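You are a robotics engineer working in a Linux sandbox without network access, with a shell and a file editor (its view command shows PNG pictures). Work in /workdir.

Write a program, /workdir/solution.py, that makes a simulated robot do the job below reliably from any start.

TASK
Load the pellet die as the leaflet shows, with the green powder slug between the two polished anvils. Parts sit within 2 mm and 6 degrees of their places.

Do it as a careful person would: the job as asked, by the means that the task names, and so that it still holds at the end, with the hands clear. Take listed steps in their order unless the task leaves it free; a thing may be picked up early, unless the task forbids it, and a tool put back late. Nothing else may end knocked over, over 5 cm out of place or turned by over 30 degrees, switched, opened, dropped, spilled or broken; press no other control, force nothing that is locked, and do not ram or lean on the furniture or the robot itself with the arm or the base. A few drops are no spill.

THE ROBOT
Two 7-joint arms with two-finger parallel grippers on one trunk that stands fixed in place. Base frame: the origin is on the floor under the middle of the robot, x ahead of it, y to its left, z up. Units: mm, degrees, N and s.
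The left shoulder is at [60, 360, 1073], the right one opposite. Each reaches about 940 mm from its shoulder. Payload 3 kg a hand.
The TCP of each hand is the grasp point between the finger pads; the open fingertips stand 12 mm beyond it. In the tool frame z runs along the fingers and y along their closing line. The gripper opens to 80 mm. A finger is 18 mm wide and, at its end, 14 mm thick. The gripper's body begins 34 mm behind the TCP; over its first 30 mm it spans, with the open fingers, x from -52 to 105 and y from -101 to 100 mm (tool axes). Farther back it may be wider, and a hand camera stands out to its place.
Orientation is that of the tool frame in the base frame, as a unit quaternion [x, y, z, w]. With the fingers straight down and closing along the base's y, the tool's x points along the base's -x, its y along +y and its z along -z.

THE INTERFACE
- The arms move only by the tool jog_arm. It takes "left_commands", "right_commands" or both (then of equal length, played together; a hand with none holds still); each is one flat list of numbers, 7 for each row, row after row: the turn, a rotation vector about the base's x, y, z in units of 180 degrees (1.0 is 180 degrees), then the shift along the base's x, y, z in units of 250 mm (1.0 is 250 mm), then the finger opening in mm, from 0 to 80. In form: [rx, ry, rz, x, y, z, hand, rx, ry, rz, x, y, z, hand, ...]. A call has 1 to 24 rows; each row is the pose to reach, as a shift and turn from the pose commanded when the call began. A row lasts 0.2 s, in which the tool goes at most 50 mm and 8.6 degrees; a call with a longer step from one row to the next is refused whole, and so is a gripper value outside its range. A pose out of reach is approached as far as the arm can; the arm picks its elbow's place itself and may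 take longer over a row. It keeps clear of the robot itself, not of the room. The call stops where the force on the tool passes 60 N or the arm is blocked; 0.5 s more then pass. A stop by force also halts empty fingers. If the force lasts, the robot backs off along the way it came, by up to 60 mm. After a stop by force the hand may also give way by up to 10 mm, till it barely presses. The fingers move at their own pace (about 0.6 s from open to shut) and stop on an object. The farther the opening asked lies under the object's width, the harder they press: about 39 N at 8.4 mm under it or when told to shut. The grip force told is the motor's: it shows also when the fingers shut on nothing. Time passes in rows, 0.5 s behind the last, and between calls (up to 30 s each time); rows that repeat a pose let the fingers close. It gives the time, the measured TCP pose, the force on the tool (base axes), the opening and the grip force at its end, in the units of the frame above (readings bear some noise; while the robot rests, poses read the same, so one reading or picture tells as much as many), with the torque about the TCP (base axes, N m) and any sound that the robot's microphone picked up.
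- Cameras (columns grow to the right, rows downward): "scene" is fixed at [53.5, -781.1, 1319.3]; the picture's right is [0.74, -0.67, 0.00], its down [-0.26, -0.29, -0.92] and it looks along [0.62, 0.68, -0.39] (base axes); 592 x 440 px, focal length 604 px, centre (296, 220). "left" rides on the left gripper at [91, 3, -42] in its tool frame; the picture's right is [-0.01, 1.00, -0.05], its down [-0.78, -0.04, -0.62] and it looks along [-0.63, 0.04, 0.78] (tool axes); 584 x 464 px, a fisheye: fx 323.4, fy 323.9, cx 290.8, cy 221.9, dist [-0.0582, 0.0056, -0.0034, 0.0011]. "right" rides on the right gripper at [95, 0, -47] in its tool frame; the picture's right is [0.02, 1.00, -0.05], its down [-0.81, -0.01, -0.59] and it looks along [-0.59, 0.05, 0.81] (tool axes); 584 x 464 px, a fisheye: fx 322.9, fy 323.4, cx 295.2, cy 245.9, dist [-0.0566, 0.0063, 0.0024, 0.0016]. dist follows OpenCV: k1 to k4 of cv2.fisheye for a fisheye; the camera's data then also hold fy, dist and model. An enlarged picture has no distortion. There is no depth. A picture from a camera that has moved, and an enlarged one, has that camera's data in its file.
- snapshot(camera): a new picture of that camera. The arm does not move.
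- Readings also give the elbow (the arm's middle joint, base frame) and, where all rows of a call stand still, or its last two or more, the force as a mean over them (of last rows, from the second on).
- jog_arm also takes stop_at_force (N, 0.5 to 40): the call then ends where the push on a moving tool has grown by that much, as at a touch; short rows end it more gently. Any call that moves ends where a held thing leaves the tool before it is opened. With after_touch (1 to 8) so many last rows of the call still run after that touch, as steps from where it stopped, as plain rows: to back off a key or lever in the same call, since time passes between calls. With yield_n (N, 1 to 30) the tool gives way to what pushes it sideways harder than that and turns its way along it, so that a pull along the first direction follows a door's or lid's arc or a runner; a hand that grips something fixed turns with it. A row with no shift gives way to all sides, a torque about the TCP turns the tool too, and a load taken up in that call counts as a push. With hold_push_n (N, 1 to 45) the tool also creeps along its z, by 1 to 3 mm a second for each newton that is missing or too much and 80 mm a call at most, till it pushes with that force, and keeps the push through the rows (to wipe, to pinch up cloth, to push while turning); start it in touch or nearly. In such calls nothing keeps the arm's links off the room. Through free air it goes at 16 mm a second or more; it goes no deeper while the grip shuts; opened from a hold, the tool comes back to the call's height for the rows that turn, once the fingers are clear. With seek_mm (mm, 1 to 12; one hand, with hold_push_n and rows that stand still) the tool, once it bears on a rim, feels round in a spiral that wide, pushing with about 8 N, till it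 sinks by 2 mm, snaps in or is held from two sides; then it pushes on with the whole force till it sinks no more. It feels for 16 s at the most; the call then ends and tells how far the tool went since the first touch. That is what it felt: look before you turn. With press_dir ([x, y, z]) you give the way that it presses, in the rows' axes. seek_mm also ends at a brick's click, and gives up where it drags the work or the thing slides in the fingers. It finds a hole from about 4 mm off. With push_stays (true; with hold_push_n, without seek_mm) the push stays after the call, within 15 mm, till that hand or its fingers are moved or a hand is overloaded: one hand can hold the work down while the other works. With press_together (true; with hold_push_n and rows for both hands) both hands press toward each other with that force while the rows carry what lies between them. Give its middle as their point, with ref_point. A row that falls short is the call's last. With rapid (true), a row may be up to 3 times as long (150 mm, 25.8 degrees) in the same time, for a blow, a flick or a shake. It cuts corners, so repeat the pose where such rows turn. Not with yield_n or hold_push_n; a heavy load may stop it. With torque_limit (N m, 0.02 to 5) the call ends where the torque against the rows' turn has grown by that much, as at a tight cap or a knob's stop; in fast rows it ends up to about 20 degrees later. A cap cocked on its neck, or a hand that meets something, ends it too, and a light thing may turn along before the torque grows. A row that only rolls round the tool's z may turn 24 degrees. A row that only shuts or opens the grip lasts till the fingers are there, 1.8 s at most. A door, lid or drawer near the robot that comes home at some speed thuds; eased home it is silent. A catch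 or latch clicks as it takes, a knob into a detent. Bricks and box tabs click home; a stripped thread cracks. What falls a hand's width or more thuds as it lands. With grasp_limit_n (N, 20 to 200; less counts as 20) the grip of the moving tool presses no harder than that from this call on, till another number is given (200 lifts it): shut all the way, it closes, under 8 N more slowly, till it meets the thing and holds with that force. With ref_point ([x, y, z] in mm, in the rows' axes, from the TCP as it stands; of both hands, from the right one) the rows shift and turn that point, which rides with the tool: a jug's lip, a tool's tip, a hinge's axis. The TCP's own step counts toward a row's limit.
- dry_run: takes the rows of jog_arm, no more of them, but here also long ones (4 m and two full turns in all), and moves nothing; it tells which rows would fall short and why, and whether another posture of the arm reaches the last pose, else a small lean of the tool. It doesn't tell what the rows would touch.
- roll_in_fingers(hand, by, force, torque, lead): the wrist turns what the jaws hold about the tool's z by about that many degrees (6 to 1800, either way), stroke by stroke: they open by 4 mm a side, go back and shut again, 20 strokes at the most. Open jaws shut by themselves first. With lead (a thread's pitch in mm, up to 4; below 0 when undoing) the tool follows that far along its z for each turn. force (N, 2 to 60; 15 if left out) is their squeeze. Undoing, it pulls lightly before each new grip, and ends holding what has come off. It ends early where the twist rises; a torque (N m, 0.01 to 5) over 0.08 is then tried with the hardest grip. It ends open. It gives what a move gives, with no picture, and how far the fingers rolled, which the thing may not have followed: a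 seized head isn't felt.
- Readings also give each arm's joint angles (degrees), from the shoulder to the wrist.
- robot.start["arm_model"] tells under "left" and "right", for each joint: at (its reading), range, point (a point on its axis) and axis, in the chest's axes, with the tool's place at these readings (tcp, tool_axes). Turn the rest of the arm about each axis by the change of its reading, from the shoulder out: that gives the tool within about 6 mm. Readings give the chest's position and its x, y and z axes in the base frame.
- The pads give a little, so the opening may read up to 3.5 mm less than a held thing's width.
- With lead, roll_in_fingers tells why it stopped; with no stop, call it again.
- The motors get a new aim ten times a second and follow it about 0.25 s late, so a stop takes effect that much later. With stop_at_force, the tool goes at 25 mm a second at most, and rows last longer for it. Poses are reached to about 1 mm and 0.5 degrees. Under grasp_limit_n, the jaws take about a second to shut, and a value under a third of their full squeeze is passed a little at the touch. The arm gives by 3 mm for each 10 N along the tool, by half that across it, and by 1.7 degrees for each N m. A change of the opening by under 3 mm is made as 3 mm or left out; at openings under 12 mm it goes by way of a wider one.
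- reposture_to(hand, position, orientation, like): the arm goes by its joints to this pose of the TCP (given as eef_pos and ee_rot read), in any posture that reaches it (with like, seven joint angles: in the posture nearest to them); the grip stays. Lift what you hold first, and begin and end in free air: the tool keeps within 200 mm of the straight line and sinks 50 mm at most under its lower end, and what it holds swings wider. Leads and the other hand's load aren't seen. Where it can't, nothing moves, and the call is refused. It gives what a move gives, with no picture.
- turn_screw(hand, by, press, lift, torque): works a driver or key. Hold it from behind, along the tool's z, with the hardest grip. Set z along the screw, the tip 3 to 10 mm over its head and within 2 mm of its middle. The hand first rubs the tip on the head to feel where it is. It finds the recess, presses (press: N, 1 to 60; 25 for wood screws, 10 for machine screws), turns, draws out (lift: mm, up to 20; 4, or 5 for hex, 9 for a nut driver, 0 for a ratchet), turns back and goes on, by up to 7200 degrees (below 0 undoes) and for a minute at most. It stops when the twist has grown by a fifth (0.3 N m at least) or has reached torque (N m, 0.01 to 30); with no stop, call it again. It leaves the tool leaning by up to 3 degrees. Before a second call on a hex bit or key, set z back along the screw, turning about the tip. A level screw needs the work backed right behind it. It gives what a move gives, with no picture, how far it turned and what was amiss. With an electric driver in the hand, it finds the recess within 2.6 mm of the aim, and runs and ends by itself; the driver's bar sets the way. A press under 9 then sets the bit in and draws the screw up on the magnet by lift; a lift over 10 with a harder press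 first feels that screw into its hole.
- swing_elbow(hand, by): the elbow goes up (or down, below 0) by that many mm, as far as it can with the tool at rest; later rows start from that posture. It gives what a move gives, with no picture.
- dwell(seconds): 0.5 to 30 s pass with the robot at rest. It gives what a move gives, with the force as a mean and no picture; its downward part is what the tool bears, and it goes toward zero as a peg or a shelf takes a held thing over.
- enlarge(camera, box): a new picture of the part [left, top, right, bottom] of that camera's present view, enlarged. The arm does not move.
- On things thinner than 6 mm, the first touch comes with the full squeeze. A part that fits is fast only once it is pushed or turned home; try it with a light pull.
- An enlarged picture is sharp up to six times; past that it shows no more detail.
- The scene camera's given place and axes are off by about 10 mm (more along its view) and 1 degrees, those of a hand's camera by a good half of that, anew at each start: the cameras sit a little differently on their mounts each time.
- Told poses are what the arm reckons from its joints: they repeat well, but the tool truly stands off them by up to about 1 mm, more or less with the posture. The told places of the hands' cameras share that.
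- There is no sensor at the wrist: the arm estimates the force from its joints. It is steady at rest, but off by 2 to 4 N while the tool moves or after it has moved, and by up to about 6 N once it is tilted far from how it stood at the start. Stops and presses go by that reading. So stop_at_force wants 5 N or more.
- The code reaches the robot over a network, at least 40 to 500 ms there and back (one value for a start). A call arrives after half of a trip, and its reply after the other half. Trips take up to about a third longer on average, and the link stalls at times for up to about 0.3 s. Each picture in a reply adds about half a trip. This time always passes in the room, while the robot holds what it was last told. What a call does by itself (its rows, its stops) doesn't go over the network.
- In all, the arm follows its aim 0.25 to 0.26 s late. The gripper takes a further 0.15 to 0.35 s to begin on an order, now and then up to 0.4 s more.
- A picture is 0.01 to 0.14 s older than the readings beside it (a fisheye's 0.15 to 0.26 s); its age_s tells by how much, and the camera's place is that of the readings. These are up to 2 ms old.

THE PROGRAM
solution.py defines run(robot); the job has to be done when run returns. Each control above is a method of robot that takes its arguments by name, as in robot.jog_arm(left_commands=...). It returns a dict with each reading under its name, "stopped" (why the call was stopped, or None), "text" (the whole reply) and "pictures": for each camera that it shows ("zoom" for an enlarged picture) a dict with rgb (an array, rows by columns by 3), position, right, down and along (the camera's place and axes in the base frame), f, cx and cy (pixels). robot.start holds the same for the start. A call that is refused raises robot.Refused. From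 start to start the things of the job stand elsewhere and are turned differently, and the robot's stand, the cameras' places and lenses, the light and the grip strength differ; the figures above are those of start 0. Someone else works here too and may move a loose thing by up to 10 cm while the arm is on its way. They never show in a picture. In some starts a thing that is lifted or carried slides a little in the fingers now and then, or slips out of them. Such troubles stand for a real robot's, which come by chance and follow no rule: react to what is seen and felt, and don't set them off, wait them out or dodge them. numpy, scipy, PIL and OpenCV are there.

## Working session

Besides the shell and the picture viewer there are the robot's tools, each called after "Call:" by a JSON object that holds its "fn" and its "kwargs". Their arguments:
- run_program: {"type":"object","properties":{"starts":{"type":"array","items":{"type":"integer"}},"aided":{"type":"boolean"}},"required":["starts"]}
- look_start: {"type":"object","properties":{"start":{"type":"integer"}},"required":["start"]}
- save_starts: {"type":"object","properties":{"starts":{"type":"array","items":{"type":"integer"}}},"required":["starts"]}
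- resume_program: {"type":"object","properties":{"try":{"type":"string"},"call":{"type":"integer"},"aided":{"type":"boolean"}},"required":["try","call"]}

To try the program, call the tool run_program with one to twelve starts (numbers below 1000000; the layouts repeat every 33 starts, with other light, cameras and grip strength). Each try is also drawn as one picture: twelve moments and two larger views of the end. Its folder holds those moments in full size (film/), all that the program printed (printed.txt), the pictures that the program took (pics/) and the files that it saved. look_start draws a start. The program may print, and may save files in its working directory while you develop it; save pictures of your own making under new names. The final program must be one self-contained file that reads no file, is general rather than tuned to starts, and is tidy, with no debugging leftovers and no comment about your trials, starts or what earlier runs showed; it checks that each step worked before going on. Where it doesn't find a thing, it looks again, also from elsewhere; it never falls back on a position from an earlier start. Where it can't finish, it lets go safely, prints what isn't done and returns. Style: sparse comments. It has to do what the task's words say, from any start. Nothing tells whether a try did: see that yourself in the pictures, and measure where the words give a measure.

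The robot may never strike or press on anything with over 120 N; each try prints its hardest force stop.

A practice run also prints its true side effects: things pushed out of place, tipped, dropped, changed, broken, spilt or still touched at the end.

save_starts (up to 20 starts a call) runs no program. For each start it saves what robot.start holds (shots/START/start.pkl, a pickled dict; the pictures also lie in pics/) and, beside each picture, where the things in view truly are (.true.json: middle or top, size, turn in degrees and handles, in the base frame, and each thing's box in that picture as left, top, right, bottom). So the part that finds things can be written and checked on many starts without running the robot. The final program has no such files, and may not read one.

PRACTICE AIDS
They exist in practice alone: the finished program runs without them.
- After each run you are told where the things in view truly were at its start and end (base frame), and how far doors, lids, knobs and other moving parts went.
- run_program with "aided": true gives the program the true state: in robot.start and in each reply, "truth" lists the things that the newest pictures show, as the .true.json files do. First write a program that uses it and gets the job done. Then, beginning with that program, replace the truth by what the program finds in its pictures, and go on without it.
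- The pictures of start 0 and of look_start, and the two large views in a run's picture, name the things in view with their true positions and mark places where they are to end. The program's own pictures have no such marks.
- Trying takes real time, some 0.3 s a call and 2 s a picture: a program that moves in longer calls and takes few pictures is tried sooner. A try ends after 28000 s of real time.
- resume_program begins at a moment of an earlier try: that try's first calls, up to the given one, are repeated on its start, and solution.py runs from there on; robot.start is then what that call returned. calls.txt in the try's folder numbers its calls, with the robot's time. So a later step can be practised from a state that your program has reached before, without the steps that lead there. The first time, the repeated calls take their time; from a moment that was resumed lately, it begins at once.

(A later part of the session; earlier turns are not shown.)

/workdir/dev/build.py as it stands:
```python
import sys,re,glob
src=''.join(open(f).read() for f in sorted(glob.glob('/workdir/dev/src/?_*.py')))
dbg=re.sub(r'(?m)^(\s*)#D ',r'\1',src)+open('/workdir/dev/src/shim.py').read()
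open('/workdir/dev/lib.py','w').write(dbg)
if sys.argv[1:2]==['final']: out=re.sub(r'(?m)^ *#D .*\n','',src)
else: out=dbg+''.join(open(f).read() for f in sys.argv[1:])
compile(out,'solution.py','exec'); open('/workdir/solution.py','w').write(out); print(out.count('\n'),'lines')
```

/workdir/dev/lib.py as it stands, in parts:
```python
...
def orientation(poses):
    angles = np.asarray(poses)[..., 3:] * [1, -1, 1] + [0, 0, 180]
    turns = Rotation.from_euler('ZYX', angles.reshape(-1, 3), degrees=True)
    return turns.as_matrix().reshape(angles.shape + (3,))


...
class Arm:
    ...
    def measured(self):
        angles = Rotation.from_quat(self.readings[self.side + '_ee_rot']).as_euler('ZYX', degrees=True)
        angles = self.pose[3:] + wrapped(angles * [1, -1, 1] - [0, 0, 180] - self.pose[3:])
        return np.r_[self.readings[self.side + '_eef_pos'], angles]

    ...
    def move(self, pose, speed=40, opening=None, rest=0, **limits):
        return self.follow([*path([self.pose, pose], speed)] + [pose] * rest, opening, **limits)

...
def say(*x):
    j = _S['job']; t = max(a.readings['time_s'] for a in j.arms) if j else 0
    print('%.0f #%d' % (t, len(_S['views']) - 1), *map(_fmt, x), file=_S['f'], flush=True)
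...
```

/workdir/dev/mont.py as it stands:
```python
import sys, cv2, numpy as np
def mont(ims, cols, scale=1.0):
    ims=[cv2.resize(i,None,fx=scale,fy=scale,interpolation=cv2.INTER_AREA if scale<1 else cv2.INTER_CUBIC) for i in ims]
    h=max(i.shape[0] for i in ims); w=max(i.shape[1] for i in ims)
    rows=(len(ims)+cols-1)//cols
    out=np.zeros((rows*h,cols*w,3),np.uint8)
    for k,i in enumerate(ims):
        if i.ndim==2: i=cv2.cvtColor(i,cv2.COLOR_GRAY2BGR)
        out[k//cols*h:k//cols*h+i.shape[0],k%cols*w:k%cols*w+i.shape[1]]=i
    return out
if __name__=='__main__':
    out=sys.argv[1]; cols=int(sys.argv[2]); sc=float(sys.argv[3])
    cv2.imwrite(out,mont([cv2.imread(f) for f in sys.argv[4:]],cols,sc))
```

```bash
cd /workdir; grep -v -E "weigh|find|leaflet" runs/029_start6/out.txt | sed -n '/PLAN slug/,$p' | head -40 | cut -c1-240; echo; grep -v -E "weigh|find|leaflet|route|board" runs/029_start21/out.txt | sed -n '/PLAN slug/,$p' | head -50 | cut -c1-200
```

```text
220 #36 PLAN slug 0.754 right [683.1 27.9 869.2 0.0 0.0] lean 0 yaws 153.0 150.8 0 None
220 #36 route [722.9 194.0 1074.2 177.7 0.0 0.0] [360.0 400.1 1202.9 180.0 0.0 0.0] gap 99.00 7 [425.2 363.1 1202.9] 1074.2 1202.9 0
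226 #36 route [360.0 -399.9 1202.9 180.0 0.0 0.0] [683.1 27.9 916.2 153.0 0.0 0.0] gap 20.64 7 [637.9 -31.9 916.2] 1202.9 1049.2 0
232 #37 inspect slug [683.6 27.5 869.1 -0.0 0.0] share 0.894 moved [0.5 -0.4 -0.2] ERR[-0.4 0.5 0.6]
236 #37 gripped 19.80 23.90 20.73
238 #38 load slug share 0.853 True moved [0.0 0.0 -0.6 -0.1 0.1] 19.80 23.70 ERR[-0.2 -0.3 -0.6]
238 #38 route [683.6 27.5 904.3 153.0 0.0 0.0] [758.7 -81.9 979.9 150.8 0.0 0.0] gap 19.50 7 [716.3 -20.0 979.9] 929.2 979.9 0
241 #39 load slug share 0.742 True moved [0.0 0.2 0.1 -0.0 -0.1] 19.80 23.90 ERR[-0.4 -0.3 -0.1]
241 #39 die [760.2 -82.8 859.6] share 0.862 moved [1.5 -0.9 0.9] ERR[0.4 -0.1 0.4]
244 #39 lowered None [0.0 -0.0 0.3 -0.1 0.1 0.1] [0.100 1.700 -1.400] 19.80 23.40
248 #39 route [760.2 -83.0 980.8 150.8 0.0 0.0] [681.3 -69.8 1011.4 350.7 0.0 0.0] gap 12.87 7 [755.3 -82.1 1011.4] 980.8 1011.4 1
255 #40 die [760.5 -83.1 859.6] share 0.935 moved [0.3 -0.3 -0.0] ERR[0.7 -0.4 0.4]
255 #40 seated slug share 0.816 colour 1.000 [0.6 -0.3 0.3 -0.0 0.0] ERR[0.2 -0.4 0.2]
255 #40 route [681.3 -69.8 1011.4 350.7 0.0 0.0] [693.6 41.0 1074.2 184.2 0.0 0.0] gap 44.35 7 [685.3 -33.5 1074.2] 1011.4 1074.2 0
264 #41 route [693.6 41.0 1074.2 184.2 0.0 0.0] [645.7 134.0 1074.2 175.4 0.0 0.0] gap 99.00 7 [680.0 67.3 1074.2] 1074.2 1074.2 0
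267 #42 board [751.4 123.2 869.2] 84.50 [281.7 150.3] 0.915 [[754.0 123.0 870.0] -96.00 [283.0 149.0] 0]
267 #42 PLAN anvil 3.35 left [774.8 96.7 869.2 0.0 0.0] lean 18 yaws -37.03 -33.17 0 None
267 #42 route [645.7 134.0 1074.2 175.4 0.0 0.0] [360.0 -399.9 1202.9 180.0 0.0 0.0] gap 99.00 7 [395.4 -333.8 1202.9] 1074.2 1202.9 0
273 #42 settle miss [-0.3 0.9 -0.3 0.1 0.1 0.1]
274 #42 settle miss [0.1 -0.7 -0.2 0.1 0.1 0.1]
275 #42 route [360.0 400.1 1202.9 180.0 0.0 0.0] [774.3 97.1 922.6 -37.0 18.0 0.0] gap 20.60 7 [713.8 141.4 922.6] 1202.9 1189.2 0
284 #43 inspect anvil [778.0 96.4 869.4 0.0 -0.0] share 0.927 moved [3.2 -0.3 0.2] ERR[1.0 -0.6 1.1]
289 #43 gripped 20.20 40.20 21.49
291 #44 load anvil share 0.882 True moved [-0.0 0.1 -0.4 -0.1 -0.1] 20.20 40.40 ERR[0.2 -0.1 0.7]
291 #44 route [777.5 96.8 909.7 -37.0 18.0 0.0] [759.2 -83.0 986.0 -33.2 18.0 0.0] gap 16.29 7 [766.8 -8.4 986.0] 964.2 986.0 0
294 #44 settle miss [8.2 76.0 -21.7 0.0 -0.1 -0.1]
294 #44 SETBACK the hand did not get to its place
294 #44 route [767.4 -7.0 964.3 -33.2 17.9 -0.1] [777.8 96.5 916.1 -37.0 18.0 0.0] gap 16.34 7 [770.3 21.9 916.1] 964.3 964.3 0
297 #45 load anvil share 0.888 True moved [0.0 0.1 0.5 -0.0 -0.3] 20.20 40.00 ERR[1.3 -0.3 0.2]
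305 #45 route [777.7 96.4 976.6 -37.0 18.0 0.0] [710.6 61.3 1074.2 167.1 0.0 0.0] gap 37.61 7 [777.1 96.0 1074.2] 976.6 1074.2 0
310 #45 settle miss [66.8 36.4 -97.5 -116.8 10.6 -0.2]
310 #45 SETBACK the hand did not get to its place
310 #45 route [777.4 97.7 976.7 50.3 10.6 -0.2] [710.6 61.3 1074.2 167.1 0.0 0.0] gap 39.63 7 [776.5 97.2 1074.2] 976.7 1074.2 0
312 #45 settle miss [66.1 36.9 -97.4 -115.8 10.6 -0.2]
312 #45 SETBACK the hand did not get to its place
312 #45 route [776.7 98.2 976.8 51.3 10.6 -0.2] [711.6 42.1 1074.2 199.1 0.0 0.0] gap 39.28 7 [768.4 91.0 1074.2] 976.8 1074.2 0
314 #45 settle miss [65.1 56.1 -97.3 -146.7 10.6 -0.2]
314 #45 SETBACK the hand did not get to its place
314 #45 route [776.7 98.2 976.9 52.3 10.6 -0.2] [714.1 70.4 1074.2 151.1 0.0 0.0] gap 43.41 7 [776.7 98.2 1074.2] 976.9 1074.2 0
315 #45 settle miss [61.7 28.8 -97.4 -97.7 10.6 -0.7]

422 #60 PLAN slug 0.051 left [643.0 82.0 862.1 0.0 0.0] lean 0 yaws 157.8 160.4 0 None
427 #61 inspect slug [642.9 82.1 862.4 0.0 0.0] share 0.927 moved [-0.1 0.1 0.3] ERR[-1.1 0.1 0.8]
428 #61 settle miss [-0.9 0.2 -0.2 0.1 0.2 0.0]
434 #61 gripped 19.10 42.20 20.48
436 #62 load slug share 0.870 True moved [0.2 0.1 -0.3 -0.2 0.0] 19.10 42.10 ERR[-0.8 1.0 -0.0]
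440 #63 load slug share 0.890 True moved [-0.2 0.1 0.1 -0.2 -0.2] 19.10 42.60 ERR[-0.5 0.1 -0.4]
440 #63 die [659.6 -123.5 852.6] share 0.926 moved [1.0 -1.0 1.0] ERR[0.1 -0.0 0.2]
445 #63 lowered None [0.4 0.3 2.3 -0.3 -0.1 -0.0] [0.000 1.900 2.60] 19.10 41.90
449 #64 load slug share 0.892 True moved [0.0 -0.3 0.1 -0.2 -0.2] 19.10 41.90 ERR[-1.1 0.7 0.2]
449 #64 die [659.5 -123.7 852.7] share 0.918 moved [-0.1 -0.2 0.1] ERR[-0.0 -0.2 0.3]
454 #64 lowered None [0.7 0.2 2.0 -0.3 -0.1 -0.0] [0.900 -2.10 4.20] 19.10 42.00
464 #64 settle miss [0.9 0.4 -0.3 -0.0 0.2 0.1]
465 #65 die [659.5 -123.8 852.7] share 0.939 moved [-0.0 -0.1 -0.1] ERR[-1.0 -0.3 0.2]
465 #65 seated slug share 0.726 colour 1.000 [0.7 -0.2 0.5 0.0 0.0] ERR[0.1 0.1 0.7]
478 #67 PLAN anvil 2.52 left [706.0 89.0 862.1 0.0 0.0] lean -8 yaws 144.5 144.4 0 None
483 #68 inspect anvil [706.1 89.3 862.2 -0.0 0.0] share 0.906 moved [0.1 0.3 0.2] ERR[-0.9 0.3 -0.2]
489 #68 gripped 19.60 61.90 21.23
490 #69 load anvil share 0.925 True moved [0.4 -0.2 -0.4 0.1 -0.0] 19.60 61.60 ERR[0.0 0.2 -0.2]
496 #69 settle miss [-0.8 0.5 -0.4 0.1 0.1 -0.1]
497 #69 settle miss [0.3 0.2 -0.7 0.1 0.1 -0.1]
498 #70 load anvil share 0.868 True moved [-0.2 0.2 -0.1 0.0 -0.0] 19.60 62.10 ERR[-0.5 0.5 0.1]
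498 #70 die [659.9 -123.8 852.7] share 0.927 moved [1.4 -1.1 0.1] ERR[-0.6 -0.3 0.2]
503 #70 lowered None [0.3 0.4 0.5 0.1 0.1 -0.1] [-1.000 0.100 -1.100] 19.70 61.80
507 #70 settle miss [0.0 0.4 0.7 0.1 0.1 -0.1]
508 #71 die [659.6 -123.9 852.8] share 0.924 moved [-0.2 -0.0 0.1] ERR[-0.9 -0.4 0.3]
508 #71 seated anvil share 0.898 colour 1.000 [0.1 0.1 0.2 0.0 0.0] ERR[-0.3 0.3 0.2]
513 #71 settle miss [-0.1 0.2 -0.8 -0.2 -0.0 0.1]
519 #73 PLAN plunger 0.173 left [713.0 29.0 862.1 0.0 0.0] lean 0 yaws 172.4 176.4 0 None
524 #73 settle miss [0.5 0.6 1.1 0.0 0.1 0.0]
525 #74 inspect plunger [712.4 29.5 862.0 0.0 -0.0] share 0.924 moved [-0.6 0.5 -0.1] ERR[-0.6 0.5 -0.4]
527 #74 settle miss [0.4 0.5 -0.9 0.0 0.1 0.0]
533 #74 gripped 21.30 63.30 21.23
535 #75 load plunger share 0.921 True moved [0.1 -0.1 -0.0 -0.1 -0.1] 21.30 62.60 ERR[-0.9 0.5 -0.5]
540 #75 settle miss [0.3 0.6 1.0 -0.2 0.1 0.1]
541 #76 load plunger share 0.805 True moved [0.1 0.3 -0.1 -0.2 -0.1] 21.30 63.30 ERR[-0.1 0.0 -0.5]
541 #76 die [659.7 -123.4 852.9] share 0.949 moved [1.0 -0.5 0.1] ERR[-0.8 0.1 0.4]
543 #76 settle miss [0.3 1.0 0.0 -0.2 0.1 0.1]
544 #76 settle miss [0.7 -0.7 -0.4 -0.2 0.1 0.1]
546 #76 settle miss [-1.0 0.3 -0.5 -0.2 0.1 0.1]
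548 #76 lowered None [0.2 0.3 0.1 -0.2 0.1 0.1] [0.000 -1.600 -0.200] 21.30 62.70
552 #77 die [659.6 -123.6 852.6] share 0.923 moved [-0.1 -0.2 -0.3] ERR[-0.9 -0.1 0.1]
552 #77 seated plunger share 0.866 colour 1.000 [-0.1 0.1 0.6 0.0 -0.0] ERR[-0.5 0.5 0.2]
561 #79 PLAN small ring 0.225 left [633.0 143.0 870.1 0.0 0.0] lean 0 yaws 170.5 168.4 0 None
566 #80 inspect small ring [633.9 143.6 869.7 0.0 0.0] share 0.927 moved [0.9 0.6 -0.3] ERR[-0.1 -0.4 -0.6] yaw 18
573 #80   touch 0 0.000 35 35.90 5.30
578 #80   touch 1 9.90 36 35.90 0.000
583 #80   touch 2 -6.20 35 35.80 5.90
588 #80   touch 3 3.70 36 36.00 1.300
590 #80   in air 36.00 1.000
590 #81 load small ring share 0.943 True moved [-0.0 0.2 -0.6 0.0 0.1] 36.00 1.000 ERR[-0.4 0.4 -0.5] yaw 18
```

```bash
cd /workdir; grep -v -E "weigh|find|leaflet|route|board|settle" runs/029_start21/out.txt | head -70 | cut -c1-190; tail -30 runs/029_start6/calls.txt | cut -c1-300 | head -20
```

```text
11 #-1 mount left [4.1 -8.4 7.4 -0.2 0.3 0.3] 0.930
45 #9 foot [659.3 -123.3 852.1 -0.0 0.0] 0.895 1.067 ERR[-0.2 0.2 -0.4] level 862 1.062
54 #11 TIP -1.812 left 145.7 -1
60 #12 inspect large ring [631.5 221.5 869.4 -5.9 -1.5] share 0.888 moved [0.5 -0.5 -0.7] ERR[-0.6 -0.3 0.0] tilt 6 yaw 8
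69 #12 STOP stopped in row 9 (left hand): the held thing left the tool; the comman [630.6 219.0 885.6 145.8 0.0 -8.7] aim [622.9 209.2 883.7 145.7 0.0 -13.0] [-0.500 -0.700 -1.200] 44.10 0.9
69 #12 tipped 44.10 0.900 [-0.500 -0.700 -1.200]
73 #13 inspect large ring [633.7 221.6 869.4 -3.3 1.9] share 0.913 moved [8.9 10.0 0.0] ERR[-0.3 -0.3 0.1] tilt 4 yaw 5
82 #15 TIP -0.900 left 145.7 -1
87 #16 inspect large ring [633.8 221.6 869.4 -3.3 1.8] share 0.874 moved [1.2 0.1 0.0] ERR[-0.1 -0.2 0.1] tilt 4 yaw 5
96 #16 STOP stopped in row 10 (left hand): the held thing left the tool; the comma [632.7 219.6 885.7 145.7 0.0 -8.6] aim [625.4 209.3 883.8 145.7 0.0 -13.0] [0.600 -1.500 -2.60] 46.70 0.200
96 #16 tipped 46.70 0.200 [0.600 -1.500 -2.60]
102 #17 inspect large ring [632.9 225.7 868.6 -16.9 1.8] share 0.871 moved [5.9 14.0 -0.9] ERR[0.0 0.5 0.1] tilt 17 yaw 9
102 #17 PLAN large ring 8.25 left [632.9 225.7 868.6 -16.9 1.8] lean 0 yaws 178.1 192.7 -21.47 [667.6 0.4 862.1 0.0 0.0]
110 #18 inspect large ring [632.8 225.8 868.6 -17.0 1.7] share 0.831 moved [-0.1 0.0 0.0] ERR[-0.1 0.5 0.1] tilt 17 yaw 9
115 #18 gripped 6.80 63.40 7.20
117 #19 load large ring share 0.811 True moved [-0.0 -1.8 0.7 -13.5 1.8] 6.80 63.10 ERR[0.4 -0.1 -0.3] tilt 14 yaw 10
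123 #20 load large ring share 0.852 True moved [0.2 -0.9 0.2 -13.3 -1.5] 6.70 63.30 ERR[0.2 -0.1 -0.0] tilt 13 yaw 24
140 #22 PLAN large ring 1.039 left [666.6 -0.6 862.1 0.0 0.0] lean 0 yaws 192.6 144.4 -21.47 None
145 #23 inspect large ring [667.4 -0.5 861.5 0.0 0.1] share 0.902 moved [0.8 0.1 -0.5] ERR[-0.6 0.5 -0.8] yaw 24
151 #23 gripped 7.00 63.20 7.20
153 #24 load large ring share 0.860 True moved [-0.4 -0.3 0.1 0.0 0.0] 7.00 62.80 ERR[-0.5 -0.1 -0.6] yaw 25
158 #25 load large ring share 0.892 True moved [-0.1 -0.2 -0.0 -0.0 -0.1] 7.00 62.80 ERR[-0.2 0.4 -0.7] yaw -24
158 #25 die [659.4 -123.2 851.9] share 0.888 moved [1.1 0.1 -0.2] ERR[-0.1 0.3 -0.6]
163 #25 lowered None [-0.0 -0.4 1.4 -0.1 0.0 -0.1] [0.000 -1.500 4.20] 7.00 63.00
167 #26 die [659.6 -123.4 852.0] share 0.882 moved [0.2 -0.2 0.2] ERR[0.1 0.1 -0.5]
167 #26 seated large ring share 0.892 colour 0.750 [-0.1 -0.6 -0.2 -0.0 0.0] ERR[0.5 -0.0 -0.1] yaw -24
176 #28 PLAN anvil 0.057 left [618.0 13.0 862.1 0.0 0.0] lean 0 yaws 143.4 144.4 0 None
181 #29 inspect anvil [617.7 13.1 862.4 -0.0 -0.0] share 0.894 moved [-0.3 0.1 0.3] ERR[-0.3 0.1 -0.1]
187 #29 gripped 19.70 59.90 21.23
189 #30 load anvil share 0.929 True moved [0.1 0.1 -0.6 -0.2 -0.1] 19.70 61.00 ERR[-0.3 0.3 0.1]
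194 #31 load anvil share 0.888 True moved [0.2 -0.0 0.2 -0.1 -0.2] 19.70 60.40 ERR[-0.3 0.1 0.4]
194 #31 die [659.8 -123.4 852.0] share 0.884 moved [0.2 1.0 -0.0] ERR[0.2 0.1 -0.5]
198 #31 lowered None [0.0 -0.7 4.1 0.0 -0.0 -0.3] [-3.00 2.80 7.50] 19.70 60.50
203 #32 load anvil share 0.887 True moved [-0.2 0.1 0.0 -0.0 -0.2] 19.70 60.10 ERR[-0.2 0.6 -0.2]
203 #32 die [659.6 -123.1 851.8] share 0.873 moved [-0.2 0.3 -0.2] ERR[0.0 0.4 -0.7]
208 #32 lowered None [-0.2 -0.2 3.8 0.0 -0.1 -0.1] [-2.80 1.300 6.40] 19.70 60.20
212 #33 load anvil share 0.867 True moved [0.1 -0.4 -0.2 -0.1 -0.3] 19.70 59.50 ERR[-0.7 0.7 -0.1]
212 #33 die [659.6 -123.5 852.0] share 0.873 moved [0.1 -0.4 0.2] ERR[0.1 0.0 -0.5]
217 #33 lowered None [0.1 -0.0 3.1 0.0 0.1 -0.2] [-2.20 0.500 6.20] 19.70 60.60
221 #34 load anvil share 0.906 True moved [-0.1 0.0 0.2 -0.0 -0.3] 19.70 60.50 ERR[-0.9 0.2 -0.0]
221 #34 die [659.7 -123.5 852.0] share 0.880 moved [0.0 0.0 0.0] ERR[0.1 0.0 -0.5]
226 #34 lowered None [-0.4 -0.1 3.4 0.0 0.1 -0.2] [-1.700 0.900 6.50] 19.70 59.90
231 #35 load anvil share 0.878 True moved [-0.1 0.0 0.2 -0.1 -0.3] 19.60 60.60 ERR[-0.5 0.5 0.2]
231 #35 die [659.7 -123.5 852.0] share 0.875 moved [0.0 -0.0 0.0] ERR[0.2 0.0 -0.5]
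235 #35 lowered None [-0.3 -0.1 3.6 0.0 -0.1 -0.1] [-5.30 1.900 8.00] 19.60 60.10
238 #35 SETBACK the anvil would not go in
241 #36 load anvil share 0.930 True moved [0.3 0.4 -0.2 -0.3 -0.3] 19.60 59.70 ERR[-0.5 1.0 -0.2] tilt 1
258 #38 PLAN anvil 0.057 left [618.7 12.1 862.4 0.0 0.0] lean 0 yaws 143.4 144.4 0 None
264 #39 inspect anvil [617.8 12.7 862.4 -0.0 0.0] share 0.938 moved [-0.9 0.6 0.1] ERR[-0.2 0.7 -0.0]
270 #39 gripped 19.60 61.80 21.23
272 #40 load anvil share 0.918 True moved [-0.0 0.1 -0.2 -0.1 -0.0] 19.60 61.70 ERR[-0.6 0.4 0.4]
276 #41 load anvil share 0.895 True moved [-0.4 0.0 0.0 -0.2 -0.2] 19.60 62.10 ERR[-0.1 0.4 0.4]
276 #41 die [659.6 -123.3 852.1] share 0.878 moved [-0.1 1.1 0.1] ERR[0.0 0.1 -0.4]
281 #41 lowered None [-0.6 -0.4 3.7 0.0 -0.2 -0.1] [-1.100 3.70 7.10] 19.60 62.20
285 #42 load anvil share 0.887 True moved [0.2 0.2 -0.4 -0.3 -0.2] 19.60 62.50 ERR[-0.9 0.6 -0.2]
285 #42 die [659.5 -123.4 851.9] share 0.873 moved [-0.1 -0.0 -0.2] ERR[-0.1 0.1 -0.6]
290 #42 lowered None [-0.2 0.1 3.5 -0.1 -0.1 -0.1] [0.200 3.50 5.20] 19.60 62.00
295 #43 load anvil share 0.844 True moved [-0.1 -0.2 0.3 -0.2 -0.3] 19.60 62.00 ERR[-0.2 0.3 0.2]
295 #43 die [659.5 -123.4 851.9] share 0.884 moved [0.1 0.0 0.1] ERR[-0.0 0.1 -0.5]
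299 #43 lowered None [-0.4 -0.1 3.6 -0.1 -0.1 -0.1] [-1.900 2.50 6.80] 19.60 62.40
304 #44 load anvil share 0.885 True moved [-0.1 0.2 0.2 -0.1 -0.1] 19.60 62.20 ERR[-0.8 0.5 0.4]
304 #44 die [659.6 -123.4 851.9] share 0.870 moved [0.1 -0.0 -0.0] ERR[0.1 0.1 -0.6]
309 #44 lowered None [-0.4 0.3 3.4 0.0 -0.2 -0.1] [-3.50 1.400 6.60] 19.60 62.10
313 #45 load anvil share 0.896 True moved [-0.0 -0.2 -0.1 -0.2 -0.1] 19.60 62.00 ERR[-1.0 0.3 0.3]
313 #45 die [659.6 -123.5 851.9] share 0.881 moved [0.0 -0.1 0.0] ERR[0.1 0.0 -0.5]
318 #45 lowered None [-0.3 -0.2 3.6 0.0 -0.2 -0.1] [-1.600 3.20 7.10] 19.60 62.40
320 #45 SETBACK the anvil would not go in
324 #46 load anvil share 0.927 True moved [-0.1 -0.0 0.1 -0.2 -0.1] 19.60 61.80 ERR[-0.1 0.3 0.0]
341 #48 PLAN anvil 0.057 left [617.8 11.7 862.4 0.0 0.0] lean 0 yaws 143.3 144.4 0 None
346 #49 inspect anvil [618.1 12.2 862.5 -0.0 -0.0] share 0.906 moved [0.3 0.5 0.0] ERR[0.1 0.2 -0.0]
207 311.6 s jog_arm
208 312.5 s jog_arm
209 313.5 s jog_arm
210 314.3 s jog_arm
211 315.3 s jog_arm
212 316.1 s jog_arm
213 317.1 s jog_arm
214 317.9 s jog_arm
215 319.0 s jog_arm
216 320.1 s jog_arm
217 320.9 s jog_arm
218 321.9 s jog_arm
219 322.7 s jog_arm
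220 323.7 s jog_arm
221 324.5 s jog_arm
222 325.5 s jog_arm
223 326.3 s jog_arm
224 327.3 s jog_arm
225 328.1 s jog_arm
226 329.1 s jog_arm
```

```bash
cd /workdir; python3 dev/see.py 4 0.6 029_start0:25-29 029_start21:18-20; cat dev/see.py
```

```text
8
import sys,pickle,cv2,numpy as np; sys.path.insert(0,'/workdir/dev')
from mont import mont
# see.py cols scale run:idx,idx ...
ims=[]
for a in sys.argv[3:]:
    r,sel=a.split(':'); L=pickle.load(open(f'/workdir/runs/{r}/views.pkl','rb'))
    idx=[i for i,v in enumerate(L) if v['marks']] if sel=='m' else [j for s in sel.split(',') for j in (range(int(s.split('-')[0]),int(s.split('-')[1])+1) if '-' in s else [int(s)])]
    for i in idx:
        v=L[i]; im=cv2.imdecode(v['jpg'],1)[...,::-1].copy(); c=cv2.imdecode(v['clear'],0); cv2.drawContours(im,cv2.findContours(c,cv2.RETR_LIST,cv2.CHAIN_APPROX_SIMPLE)[0],-1,(255,128,0),1)
        for m,col in zip(v['marks'],[(0,255,255),(0,255,0),(255,0,255)]*9):
            for q in m:
                if abs(q).max()<5000: cv2.circle(im,tuple(np.round(q*16).astype(int)),14,col,-1,cv2.LINE_AA,4)
        im=cv2.resize(im,(584,584),interpolation=cv2.INTER_AREA) if float(sys.argv[2])<=1 else im
        cv2.putText(im,f"{r[-2:]}:{i}",(4,30),0,1.1,(0,255,255),2); ims.append(im)
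cv2.imwrite('/workdir/dev/m1.png',mont(ims,int(sys.argv[1]),min(1,float(sys.argv[2])))); print(len(ims))
```

View /workdir/dev/m1.png

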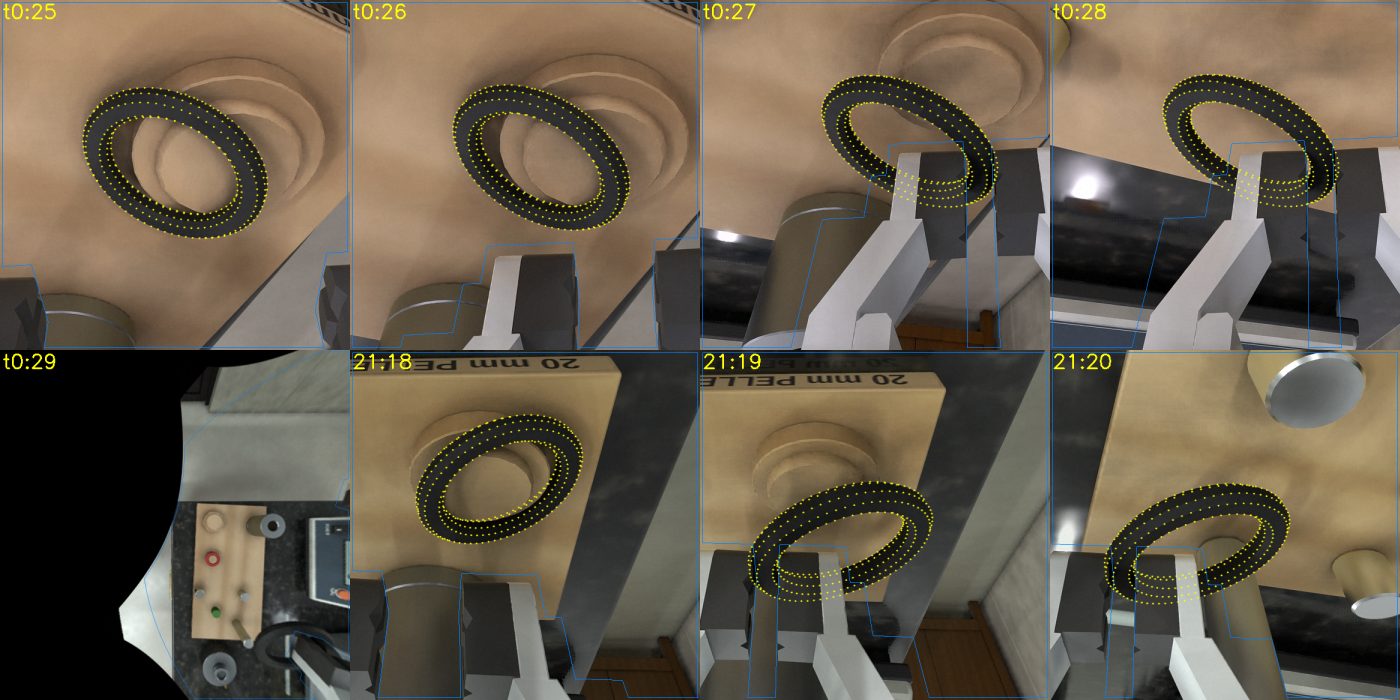

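```bash
cd /workdir; ls runs/029_start0/pics | sed -n 55,75p; python3 - <<'E'
import cv2,glob
f=sorted(glob.glob('runs/029_start0/pics/*left.png'))
print(len(f),f[12:22])
E
```

```text
092_zoom.json
092_zoom.png
102_zoom.json
102_zoom.png
107_left.json
107_left.png
110_left.json
110_left.png
114_zoom.json
114_zoom.png
124_zoom.json
124_zoom.png
129_zoom.json
129_zoom.png
136_zoom.json
136_zoom.png
139_zoom.json
139_zoom.png
147_left.json
147_left.png
150_left.json
76 ['runs/029_start0/pics/085_left.png', 'runs/029_start0/pics/088_left.png', 'runs/029_start0/pics/107_left.png', 'runs/029_start0/pics/110_left.png', 'runs/029_start0/pics/147_left.png', 'runs/029_start0/pics/150_left.png', 'runs/029_start0/pics/153_left.png', 'runs/029_start0/pics/157_left.png', 'runs/029_start0/pics/160_left.png', 'runs/029_start0/pics/164_left.png']
```

View /workdir/runs/029_start0/pics/147_left.png

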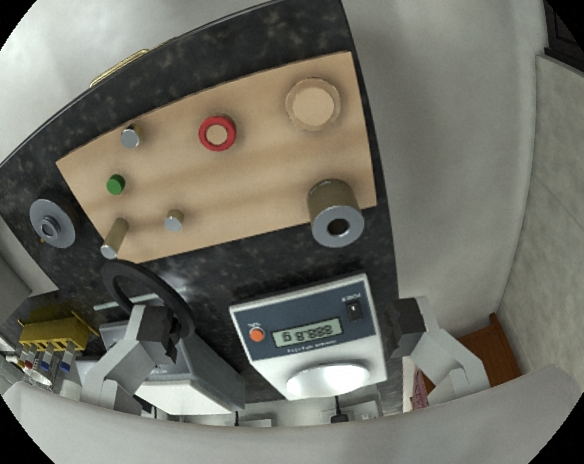

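```bash
cd /workdir; grep -n -E " (28[89]|29[0-9]|30[0-9]|310)\.[0-9] s" runs/029_start6/calls.txt; cat > solution.py <<'E'
def run(robot):
    print(robot.start['text'][:1500])
    print(list(robot.start))
E
```

```text
191:191 289.2 s jog_arm
192:192 290.8 s jog_arm
193:193 290.9 s enlarge
194:194 293.2 s jog_arm
195:195 294.2 s jog_arm
196:196 296.0 s jog_arm
197:197 297.0 s jog_arm
198:198 297.1 s enlarge
199:199 300.6 s jog_arm
200:200 302.0 s jog_arm
201:201 303.6 s jog_arm
202:202 305.0 s jog_arm
203:203 308.0 s jog_arm
204:204 308.8 s jog_arm
205:205 309.8 s jog_arm
206:206 310.6 s jog_arm
```

Call:
{"fn": "resume_program", "kwargs": {"try": "029_start6", "call": 194}}

```text
start 6: the simulator could not run this start; take another
```

Call:
{"fn": "resume_program", "kwargs": {"try": "029_start6", "call": 203}}

```text
start 6: the program ran to its end; ended at 308 s after 0 calls; force stops 0; side effects: none; picture: runs/031_start6/film.png
truly, at the start (base frame, mm): die foot middle [759.0, -92.0, 876.0], turned 175.0 degrees; large seal ring middle [722.0, 232.0, 879.0], turned 155.0 degrees; polished anvil middle [709.0, 66.0, 877.0], turned 81.0 degrees; die barrel middle [801.0, 196.0, 895.0], turned 91.0 degrees; green powder slug middle [684.0, 27.0, 875.0], turned 64.0 degrees; polished anvil middle [777.0, 97.0, 877.0], turned 56.0 degrees; long plunger middle [784.0, 31.0, 896.0], turned -155.0 degrees; small seal ring middle [715.0, 155.0, 879.0], turned -28.0 degrees; die leaflet middle [756.0, -387.0, 992.0], turned -98.0 degrees; die parts board middle [754.0, 123.0, 870.0], turned -96.0 degrees; chalk suspension tube middle [929.0, -255.0, 911.0], turned -96.0 degrees; chalk suspension tube middle [921.0, -330.0, 911.0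], turned -96.0 degrees
truly, at the end (base frame, mm): die foot middle [759.0, -92.0, 876.0], turned 175.0 degrees; large seal ring middle [760.0, -83.0, 883.0], turned -121.0 degrees; polished anvil middle [760.0, -83.0, 896.0], turned 111.0 degrees; die barrel middle [760.0, -83.0, 912.0], turned 86.0 degrees; green powder slug middle [761.0, -83.0, 911.0], turned 62.0 degrees; polished anvil middle [778.0, 96.0, 877.0], turned 56.0 degrees; long plunger middle [784.0, 31.0, 896.0], turned -155.0 degrees; small seal ring middle [715.0, 155.0, 879.0], turned -28.0 degrees; die parts board middle [754.0, 123.0, 870.0], turned -96.0 degrees; glass rod middle [922.0, -51.0, 863.0], turned -100.0 degrees; balance tare button middle [1034.0, 108.0, 908.0], slid to -0.0 (shut 0.0, open 3.0); hot plate stirrer power switch middle [982.0, -75.0, 908.0], turned to -7.0 degrees (shut -7.0, open 7.0); hot plate stirrer speed dial middle [970.0, -125.0, 915.0], turned to 122.9 degrees (shut 0.0, open 240.0); main bench first top drawer middle [855.0, 24.0, 687.0], slid to 0.0 (shut 0.0, open 370.0); balance power switch middle [1075.0, 237.0, 907.0], turned to -7.0 degrees (shut -7.0, open 7.0); hot plate stirrer middle [1087.0, -98.0, 1036.0], turned -102.0 degrees
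truly, parts that move: hot plate stirrer heat dial turns from 0 (shut) to 240 (open) degrees: 134.8 at the start, 134.8 to 134.8 on the way, 134.8 at the end; balance tare button slides from 0 (shut) to 3 (open) mm: -0 at the start, -0 to -0 on the way, -0 at the end; hot plate stirrer power switch turns from -7 (shut) to 7 (open) degrees: -7 at the start, -7 to -7 on the way, -7 at the end; hot plate stirrer speed dial turns from 0 (shut) to 240 (open) degrees: 122.9 at the start, 122.9 to 122.9 on the way, 122.9 at the end; balance power switch turns from -7 (shut) to 7 (open) degrees: -7 at the start, -7 to -7 on the way, -7 at the end; main bench first top drawer slides from 0 (shut) to 370 (open) mm: 0 at the start, 0 to 0 on the way, 0 at the end; main bench first upper drawer slides from 0 (shut) to 370 (open) mm: 34.6 at the start, 34.6 to 34.6 on the way, 34.6 at the end
time_s: 308.0
left_eef_pos: [777.2, 96.9, 976.4]
left_ee_rot: [0.908, 0.409, 0.085, -0.036]
left_ft_force: [-0.2, 1.2, 0.8]
left_wrist_torque: [-0.02, 0.18, 0.04]
left_grip_width: 80.1
left_finger_force: 0.1
left_joint angles: [163.7, -78.9, -89.6, 64.8, -90.7, 96.1, -83.6]
left_elbow: [381.1, 368.0, 1134.1]
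left hand out of reach, approached as far as the arm can: row 12 (row 12: joint 1 at its end (1 is at the shoulder); short by 1.0 mm and 9.0 degrees)
right_eef_pos: [360.2, -399.3, 1202.8]
right_ee_rot: [-0.001, 1.0, -0.001, -0.001]
right_ft_force: [-0.6, 2.1, -2.1]
right_wrist_torque: [-0.4, -0.13, -0.07]
right_grip_width: 79.4
right_finger_force: 0.0
right_joint angles: [46.3, -59.7, -32.0, 137.9, -27.5, 96.8, 25.2]
right_elbow: [-72.9, -562.1, 1292.9]
left joints allow a turn about the tool's z of: [120.0, -200.0]
chest position: [0.0, 0.2, 1072.9]
chest axes: [[1.0, 0.0, 0.0], [0.0, 1.0, -0.0001], [0.0, 0.0001, 1.0]]
['stopped', 'text', 'time_s', 'left_eef_pos', 'left_ee_rot', 'left_ft_force', 'left_wrist_torque', 'left_grip_width', 'left_finger_force', 'left_joint angles', 'left_elbow', 'left hand out of reach, approached as far as the arm can', 'right_eef_pos', 'right_ee_rot', 'right_ft_force', 'right_wrist_torque', 'right_grip_width', 'right_finger_force', 'right_joint angles', 'right_elbow', "left joints allow a turn about the tool's z of", 'chest position', 'chest axes', 'pictures', 'arm_model']
```

```bash
cd /workdir; cat > dev/x_post.py <<'E'

def experiment(job):
    for arm in job.arms:
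        s = 1 if arm.side == 'left' else -1
        def show(t): say(t, arm.side, arm.measured(), np.array(arm.readings[arm.side + '_joint angles']), np.array(arm.readings[arm.side + '_elbow']))
        def go(*p):
            arm.move(np.array(p, float), 45); show('go')
            arm.pose = arm.measured()
        say(np.array(job.robot.start['arm_model'][arm.side]['range']))
        like = job.robot.start[arm.side + '_joint angles']
        def rep(*p):
            p = np.array(p, float)
            try:
                r = job.robot.reposture_to(hand=arm.side, position=p[:3].tolist(), orientation=Rotation.from_matrix(orientation(p)).as_quat().tolist(), like=like)
                arm.readings.update(r); arm.pose = p; show('rep'); say(r['stopped'])
            except job.robot.Refused as e:
                print(e); say('refused')
        show('start')
        go(560, s * 150, 1200, 180, 0, 0)
        go(650, s * 150, 1080, 180, 0, 0)
        go(750, s * 50, 1050, 140, 0, 0)
        go(600, s * 150, 1080, 180, 0, 0)
        go(*arm.rest)
        go(560, s * 250, 1180, 180, 0, 0)
        go(650, s * 150, 1080, 180, 0, 0)
        go(770, s * 97, 1050, 180 - s * 200, 18, 0)
        go(650, s * 150, 1080, 180, 0, 0)
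        go(600, s * 200, 1200, 180, 0, 0)
        rep(600, s * 200, 1200, 180, 0, 0)
        go(770, s * 97, 1050, 180 - s * 200, 18, 0)
        go(*arm.rest)
        rep(620, s * 150, 1180, 180, 0, 0)
        go(770, s * 97, 1050, 180 - s * 200, 18, 0)
        go(650, s * 150, 1080, 180, 0, 0)
        go(*arm.rest)
E
python3 dev/build.py dev/x_post.py
```

```text
1409 lines
```

Call:
{"fn": "run_program", "kwargs": {"starts": [6], "aided": true}}

```text
start 6: the program ran to its end; ended at 125 s after 46 calls; force stops 0; side effects: none; picture: runs/032_start6/film.png
truly, at the start (base frame, mm): die foot middle [759.0, -92.0, 876.0], turned 175.0 degrees; large seal ring middle [722.0, 232.0, 879.0], turned 155.0 degrees; polished anvil middle [709.0, 66.0, 877.0], turned 81.0 degrees; die barrel middle [801.0, 196.0, 895.0], turned 91.0 degrees; green powder slug middle [684.0, 27.0, 875.0], turned 64.0 degrees; polished anvil middle [777.0, 97.0, 877.0], turned 56.0 degrees; long plunger middle [784.0, 31.0, 896.0], turned -155.0 degrees; small seal ring middle [715.0, 155.0, 879.0], turned -28.0 degrees; die leaflet middle [756.0, -387.0, 992.0], turned -98.0 degrees; die parts board middle [754.0, 123.0, 870.0], turned -96.0 degrees; chalk suspension tube middle [929.0, -255.0, 911.0], turned -96.0 degrees; chalk suspension tube middle [921.0, -330.0, 911.0], turned -96.0 degrees
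truly, at the end (base frame, mm): die foot middle [759.0, -92.0, 876.0], turned 175.0 degrees; large seal ring middle [722.0, 232.0, 879.0], turned 155.0 degrees; polished anvil middle [709.0, 66.0, 877.0], turned 81.0 degrees; die barrel middle [801.0, 196.0, 895.0], turned 91.0 degrees; green powder slug middle [684.0, 27.0, 875.0], turned 64.0 degrees; polished anvil middle [777.0, 97.0, 877.0], turned 56.0 degrees; long plunger middle [784.0, 31.0, 896.0], turned -155.0 degrees; small seal ring middle [715.0, 155.0, 879.0], turned -28.0 degrees
truly, parts that move: hot plate stirrer heat dial turns from 0 (shut) to 240 (open) degrees: 134.8 at the start, 134.8 to 134.8 on the way, 134.8 at the end; balance tare button slides from 0 (shut) to 3 (open) mm: -0 at the start, -0 to -0 on the way, -0 at the end; hot plate stirrer power switch turns from -7 (shut) to 7 (open) degrees: -7 at the start, -7 to -7 on the way, -7 at the end; hot plate stirrer speed dial turns from 0 (shut) to 240 (open) degrees: 122.9 at the start, 122.9 to 122.9 on the way, 122.9 at the end; main bench first top drawer slides from 0 (shut) to 370 (open) mm: 0 at the start, 0 to 0 on the way, 0 at the end; balance power switch turns from -7 (shut) to 7 (open) degrees: -7 at the start, -7 to -7 on the way, -7 at the end
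```

```bash
cd /workdir; cat runs/032_start6/out.txt | cut -c1-200
```

```text
0 #-1 [-164.0 164.0 -99.0 99.0 -164.0 164.0 6.0 174.0 -164.0 164.0 -33.0 179.0 -209.0 119.0]
0 #-1 start left [590.2 222.0 1148.5 180.0 0.0 0.0] [8.2 -2.5 6.3 109.9 0.3 72.5 14.3] [126.0 341.2 1392.0]
1 #-1 go left [559.6 150.0 1199.2 180.0 0.0 -0.1] [11.9 -3.9 10.5 104.0 0.6 79.8 22.4] [115.1 333.1 1394.1]
3 #-1 go left [650.7 150.0 1081.3 179.9 0.1 0.0] [11.1 13.6 9.3 99.4 -2.3 67.3 21.0] [208.1 316.9 1360.9]
5 #-1 go left [749.5 51.1 1049.7 140.3 -0.2 0.2] [15.7 43.2 14.2 58.6 -9.6 79.0 -11.7] [319.0 265.8 1249.0]
7 #-1 go left [601.1 147.8 1079.7 179.8 0.2 -0.2] [11.2 5.6 10.6 110.2 -1.3 64.5 22.1] [165.9 323.0 1380.0]
10 #-1 go left [358.2 400.4 1202.7 179.8 -0.2 0.1] [1.2 -47.4 -6.0 140.3 -4.3 86.8 -2.9] [-117.0 372.1 1347.0]
12 #-1 go left [560.0 251.9 1180.2 180.5 0.1 -0.0] [6.7 -9.2 5.1 112.8 0.9 76.4 11.9] [90.0 349.0 1397.9]
15 #-1 go left [650.8 149.6 1080.8 180.0 -0.1 0.1] [11.2 13.5 9.3 99.7 -2.2 66.9 21.0] [206.9 317.1 1361.0]
21 #-1 go left [770.8 96.1 1049.3 -20.4 18.1 0.1] [-7.3 34.5 35.6 84.7 -25.6 49.9 -166.4] [298.0 341.9 1294.8]
28 #-1 go left [649.2 150.0 1080.2 180.1 -0.1 0.0] [12.2 13.1 8.1 100.1 -2.0 66.8 21.0] [205.9 317.0 1362.1]
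30 #-1 go left [600.4 199.9 1199.4 180.1 -0.1 0.1] [9.8 0.0 6.7 99.6 0.1 80.2 16.6] [139.0 337.0 1389.1]
31 #-1 rep left [600.2 200.0 1199.8 180.1 -0.1 0.0] [9.8 0.1 6.7 99.5 0.0 80.4 16.6] [139.0 337.0 1389.1]
31 #-1 None
37 #-1 go left [770.0 97.0 1050.7 -19.9 18.0 0.0] [-2.7 32.6 29.2 85.1 -20.4 48.9 -168.6] [293.0 330.8 1300.0]
43 #-1 go left [359.6 400.5 1201.7 180.0 0.0 0.1] [-22.6 -47.7 9.9 140.1 7.4 87.3 -16.2] [-99.8 278.0 1345.8]
46 #-1 rep left [620.2 150.8 1180.4 179.9 0.2 0.0] [14.7 6.6 6.1 94.1 -0.7 79.5 20.8] [172.1 321.9 1377.9]
46 #-1 None
54 #-1 go left [769.5 96.1 1050.3 -20.0 18.2 -0.2] [-3.3 32.8 30.1 85.2 -20.9 48.9 -168.4] [293.0 331.9 1299.9]
60 #-1 go left [650.2 150.7 1079.7 180.1 -0.2 0.3] [16.7 13.1 3.1 100.2 -0.6 66.4 20.0] [203.9 312.0 1362.0]
63 #-1 go left [361.6 399.8 1202.5 180.0 0.0 0.0] [6.6 -47.3 -9.5 139.8 -7.0 87.1 0.5] [-114.0 394.2 1347.0]
63 #-1 [-164.0 164.0 -99.0 99.0 -164.0 164.0 6.0 174.0 -164.0 164.0 -33.0 179.0 -209.0 119.0]
63 #-1 start right [609.4 -231.4 1209.1 180.1 0.0 0.1] [8.0 0.4 5.2 97.7 -0.1 82.0 13.2] [143.1 -340.9 1388.2]
64 #-1 go right [560.1 -149.6 1199.7 180.0 0.0 0.2] [12.5 -3.7 10.0 103.8 0.5 79.9 22.4] [115.9 -333.0 1393.9]
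66 #-1 go right [649.7 -150.0 1080.6 180.0 0.0 -0.2] [11.5 13.4 8.8 99.8 -2.0 67.0 20.9] [207.0 -317.0 1362.0]
68 #-1 go right [750.5 -49.8 1050.4 139.9 0.0 -0.1] [21.8 43.2 4.1 57.5 -2.8 79.3 65.5] [314.0 -251.9 1247.0]
70 #-1 go right [599.3 -150.7 1078.7 180.3 0.2 -0.0] [12.8 5.0 8.6 111.1 -0.8 64.1 21.4] [163.1 -324.1 1380.9]
73 #-1 go right [361.3 -399.3 1203.3 179.7 -0.2 0.1] [2.6 -47.0 -6.7 139.9 -5.0 86.8 -1.4] [-115.0 -378.1 1348.0]
75 #-1 go right [559.0 -251.3 1180.6 180.1 0.0 0.1] [8.4 -9.4 3.7 113.0 0.6 76.4 11.7] [89.0 -349.9 1397.9]
77 #-1 go right [649.5 -150.1 1079.6 180.0 0.1 -0.1] [12.5 13.2 7.7 100.1 -1.8 66.9 20.8] [205.9 -316.1 1362.1]
84 #-1 go right [770.6 -96.3 1050.4 380.1 17.9 -0.0] [-6.2 34.1 34.2 84.5 -24.4 50.0 -166.6] [297.0 -339.0 1296.1]
90 #-1 go right [649.6 -149.4 1079.0 179.9 -0.1 -0.0] [13.4 13.3 6.9 100.1 -1.7 66.7 20.9] [206.0 -315.0 1361.9]
92 #-1 go right [600.3 -200.3 1200.5 179.9 -0.1 -0.1] [11.0 0.0 5.5 99.5 0.0 80.4 16.5] [139.0 -337.0 1389.0]
93 #-1 rep right [599.7 -199.7 1200.5 180.0 -0.1 0.0] [11.0 0.0 5.5 99.5 0.0 80.5 16.6] [139.0 -337.0 1389.0]
93 #-1 None
99 #-1 go right [769.9 -96.5 1050.0 380.3 17.9 0.1] [-1.9 32.4 28.2 85.1 -19.6 48.8 -169.4] [292.0 -328.9 1301.1]
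106 #-1 go right [359.7 -400.6 1203.1 179.7 -0.1 -0.5] [-22.3 -47.7 9.5 139.9 7.4 87.3 -15.9] [-100.0 -279.9 1345.9]
109 #-1 rep right [619.8 -150.7 1180.4 180.0 0.0 0.2] [9.2 6.5 12.1 94.4 -1.6 79.3 21.5] [171.8 -323.9 1378.2]
109 #-1 None
116 #-1 go right [769.8 -96.7 1050.2 379.9 18.1 -0.0] [-3.0 32.6 29.6 85.3 -20.9 48.8 -168.3] [292.9 -331.0 1300.1]
122 #-1 go right [650.6 -150.5 1080.4 179.9 -0.3 -0.0] [17.0 13.1 2.8 100.1 -0.7 66.6 20.1] [204.0 -312.1 1361.9]
125 #-1 go right [360.6 -399.1 1202.8 180.2 0.2 -0.1] [7.1 -47.3 -9.8 139.7 -7.1 87.4 0.6] [-114.0 -396.0 1347.2]
125 #-1 cpu 0.489
```

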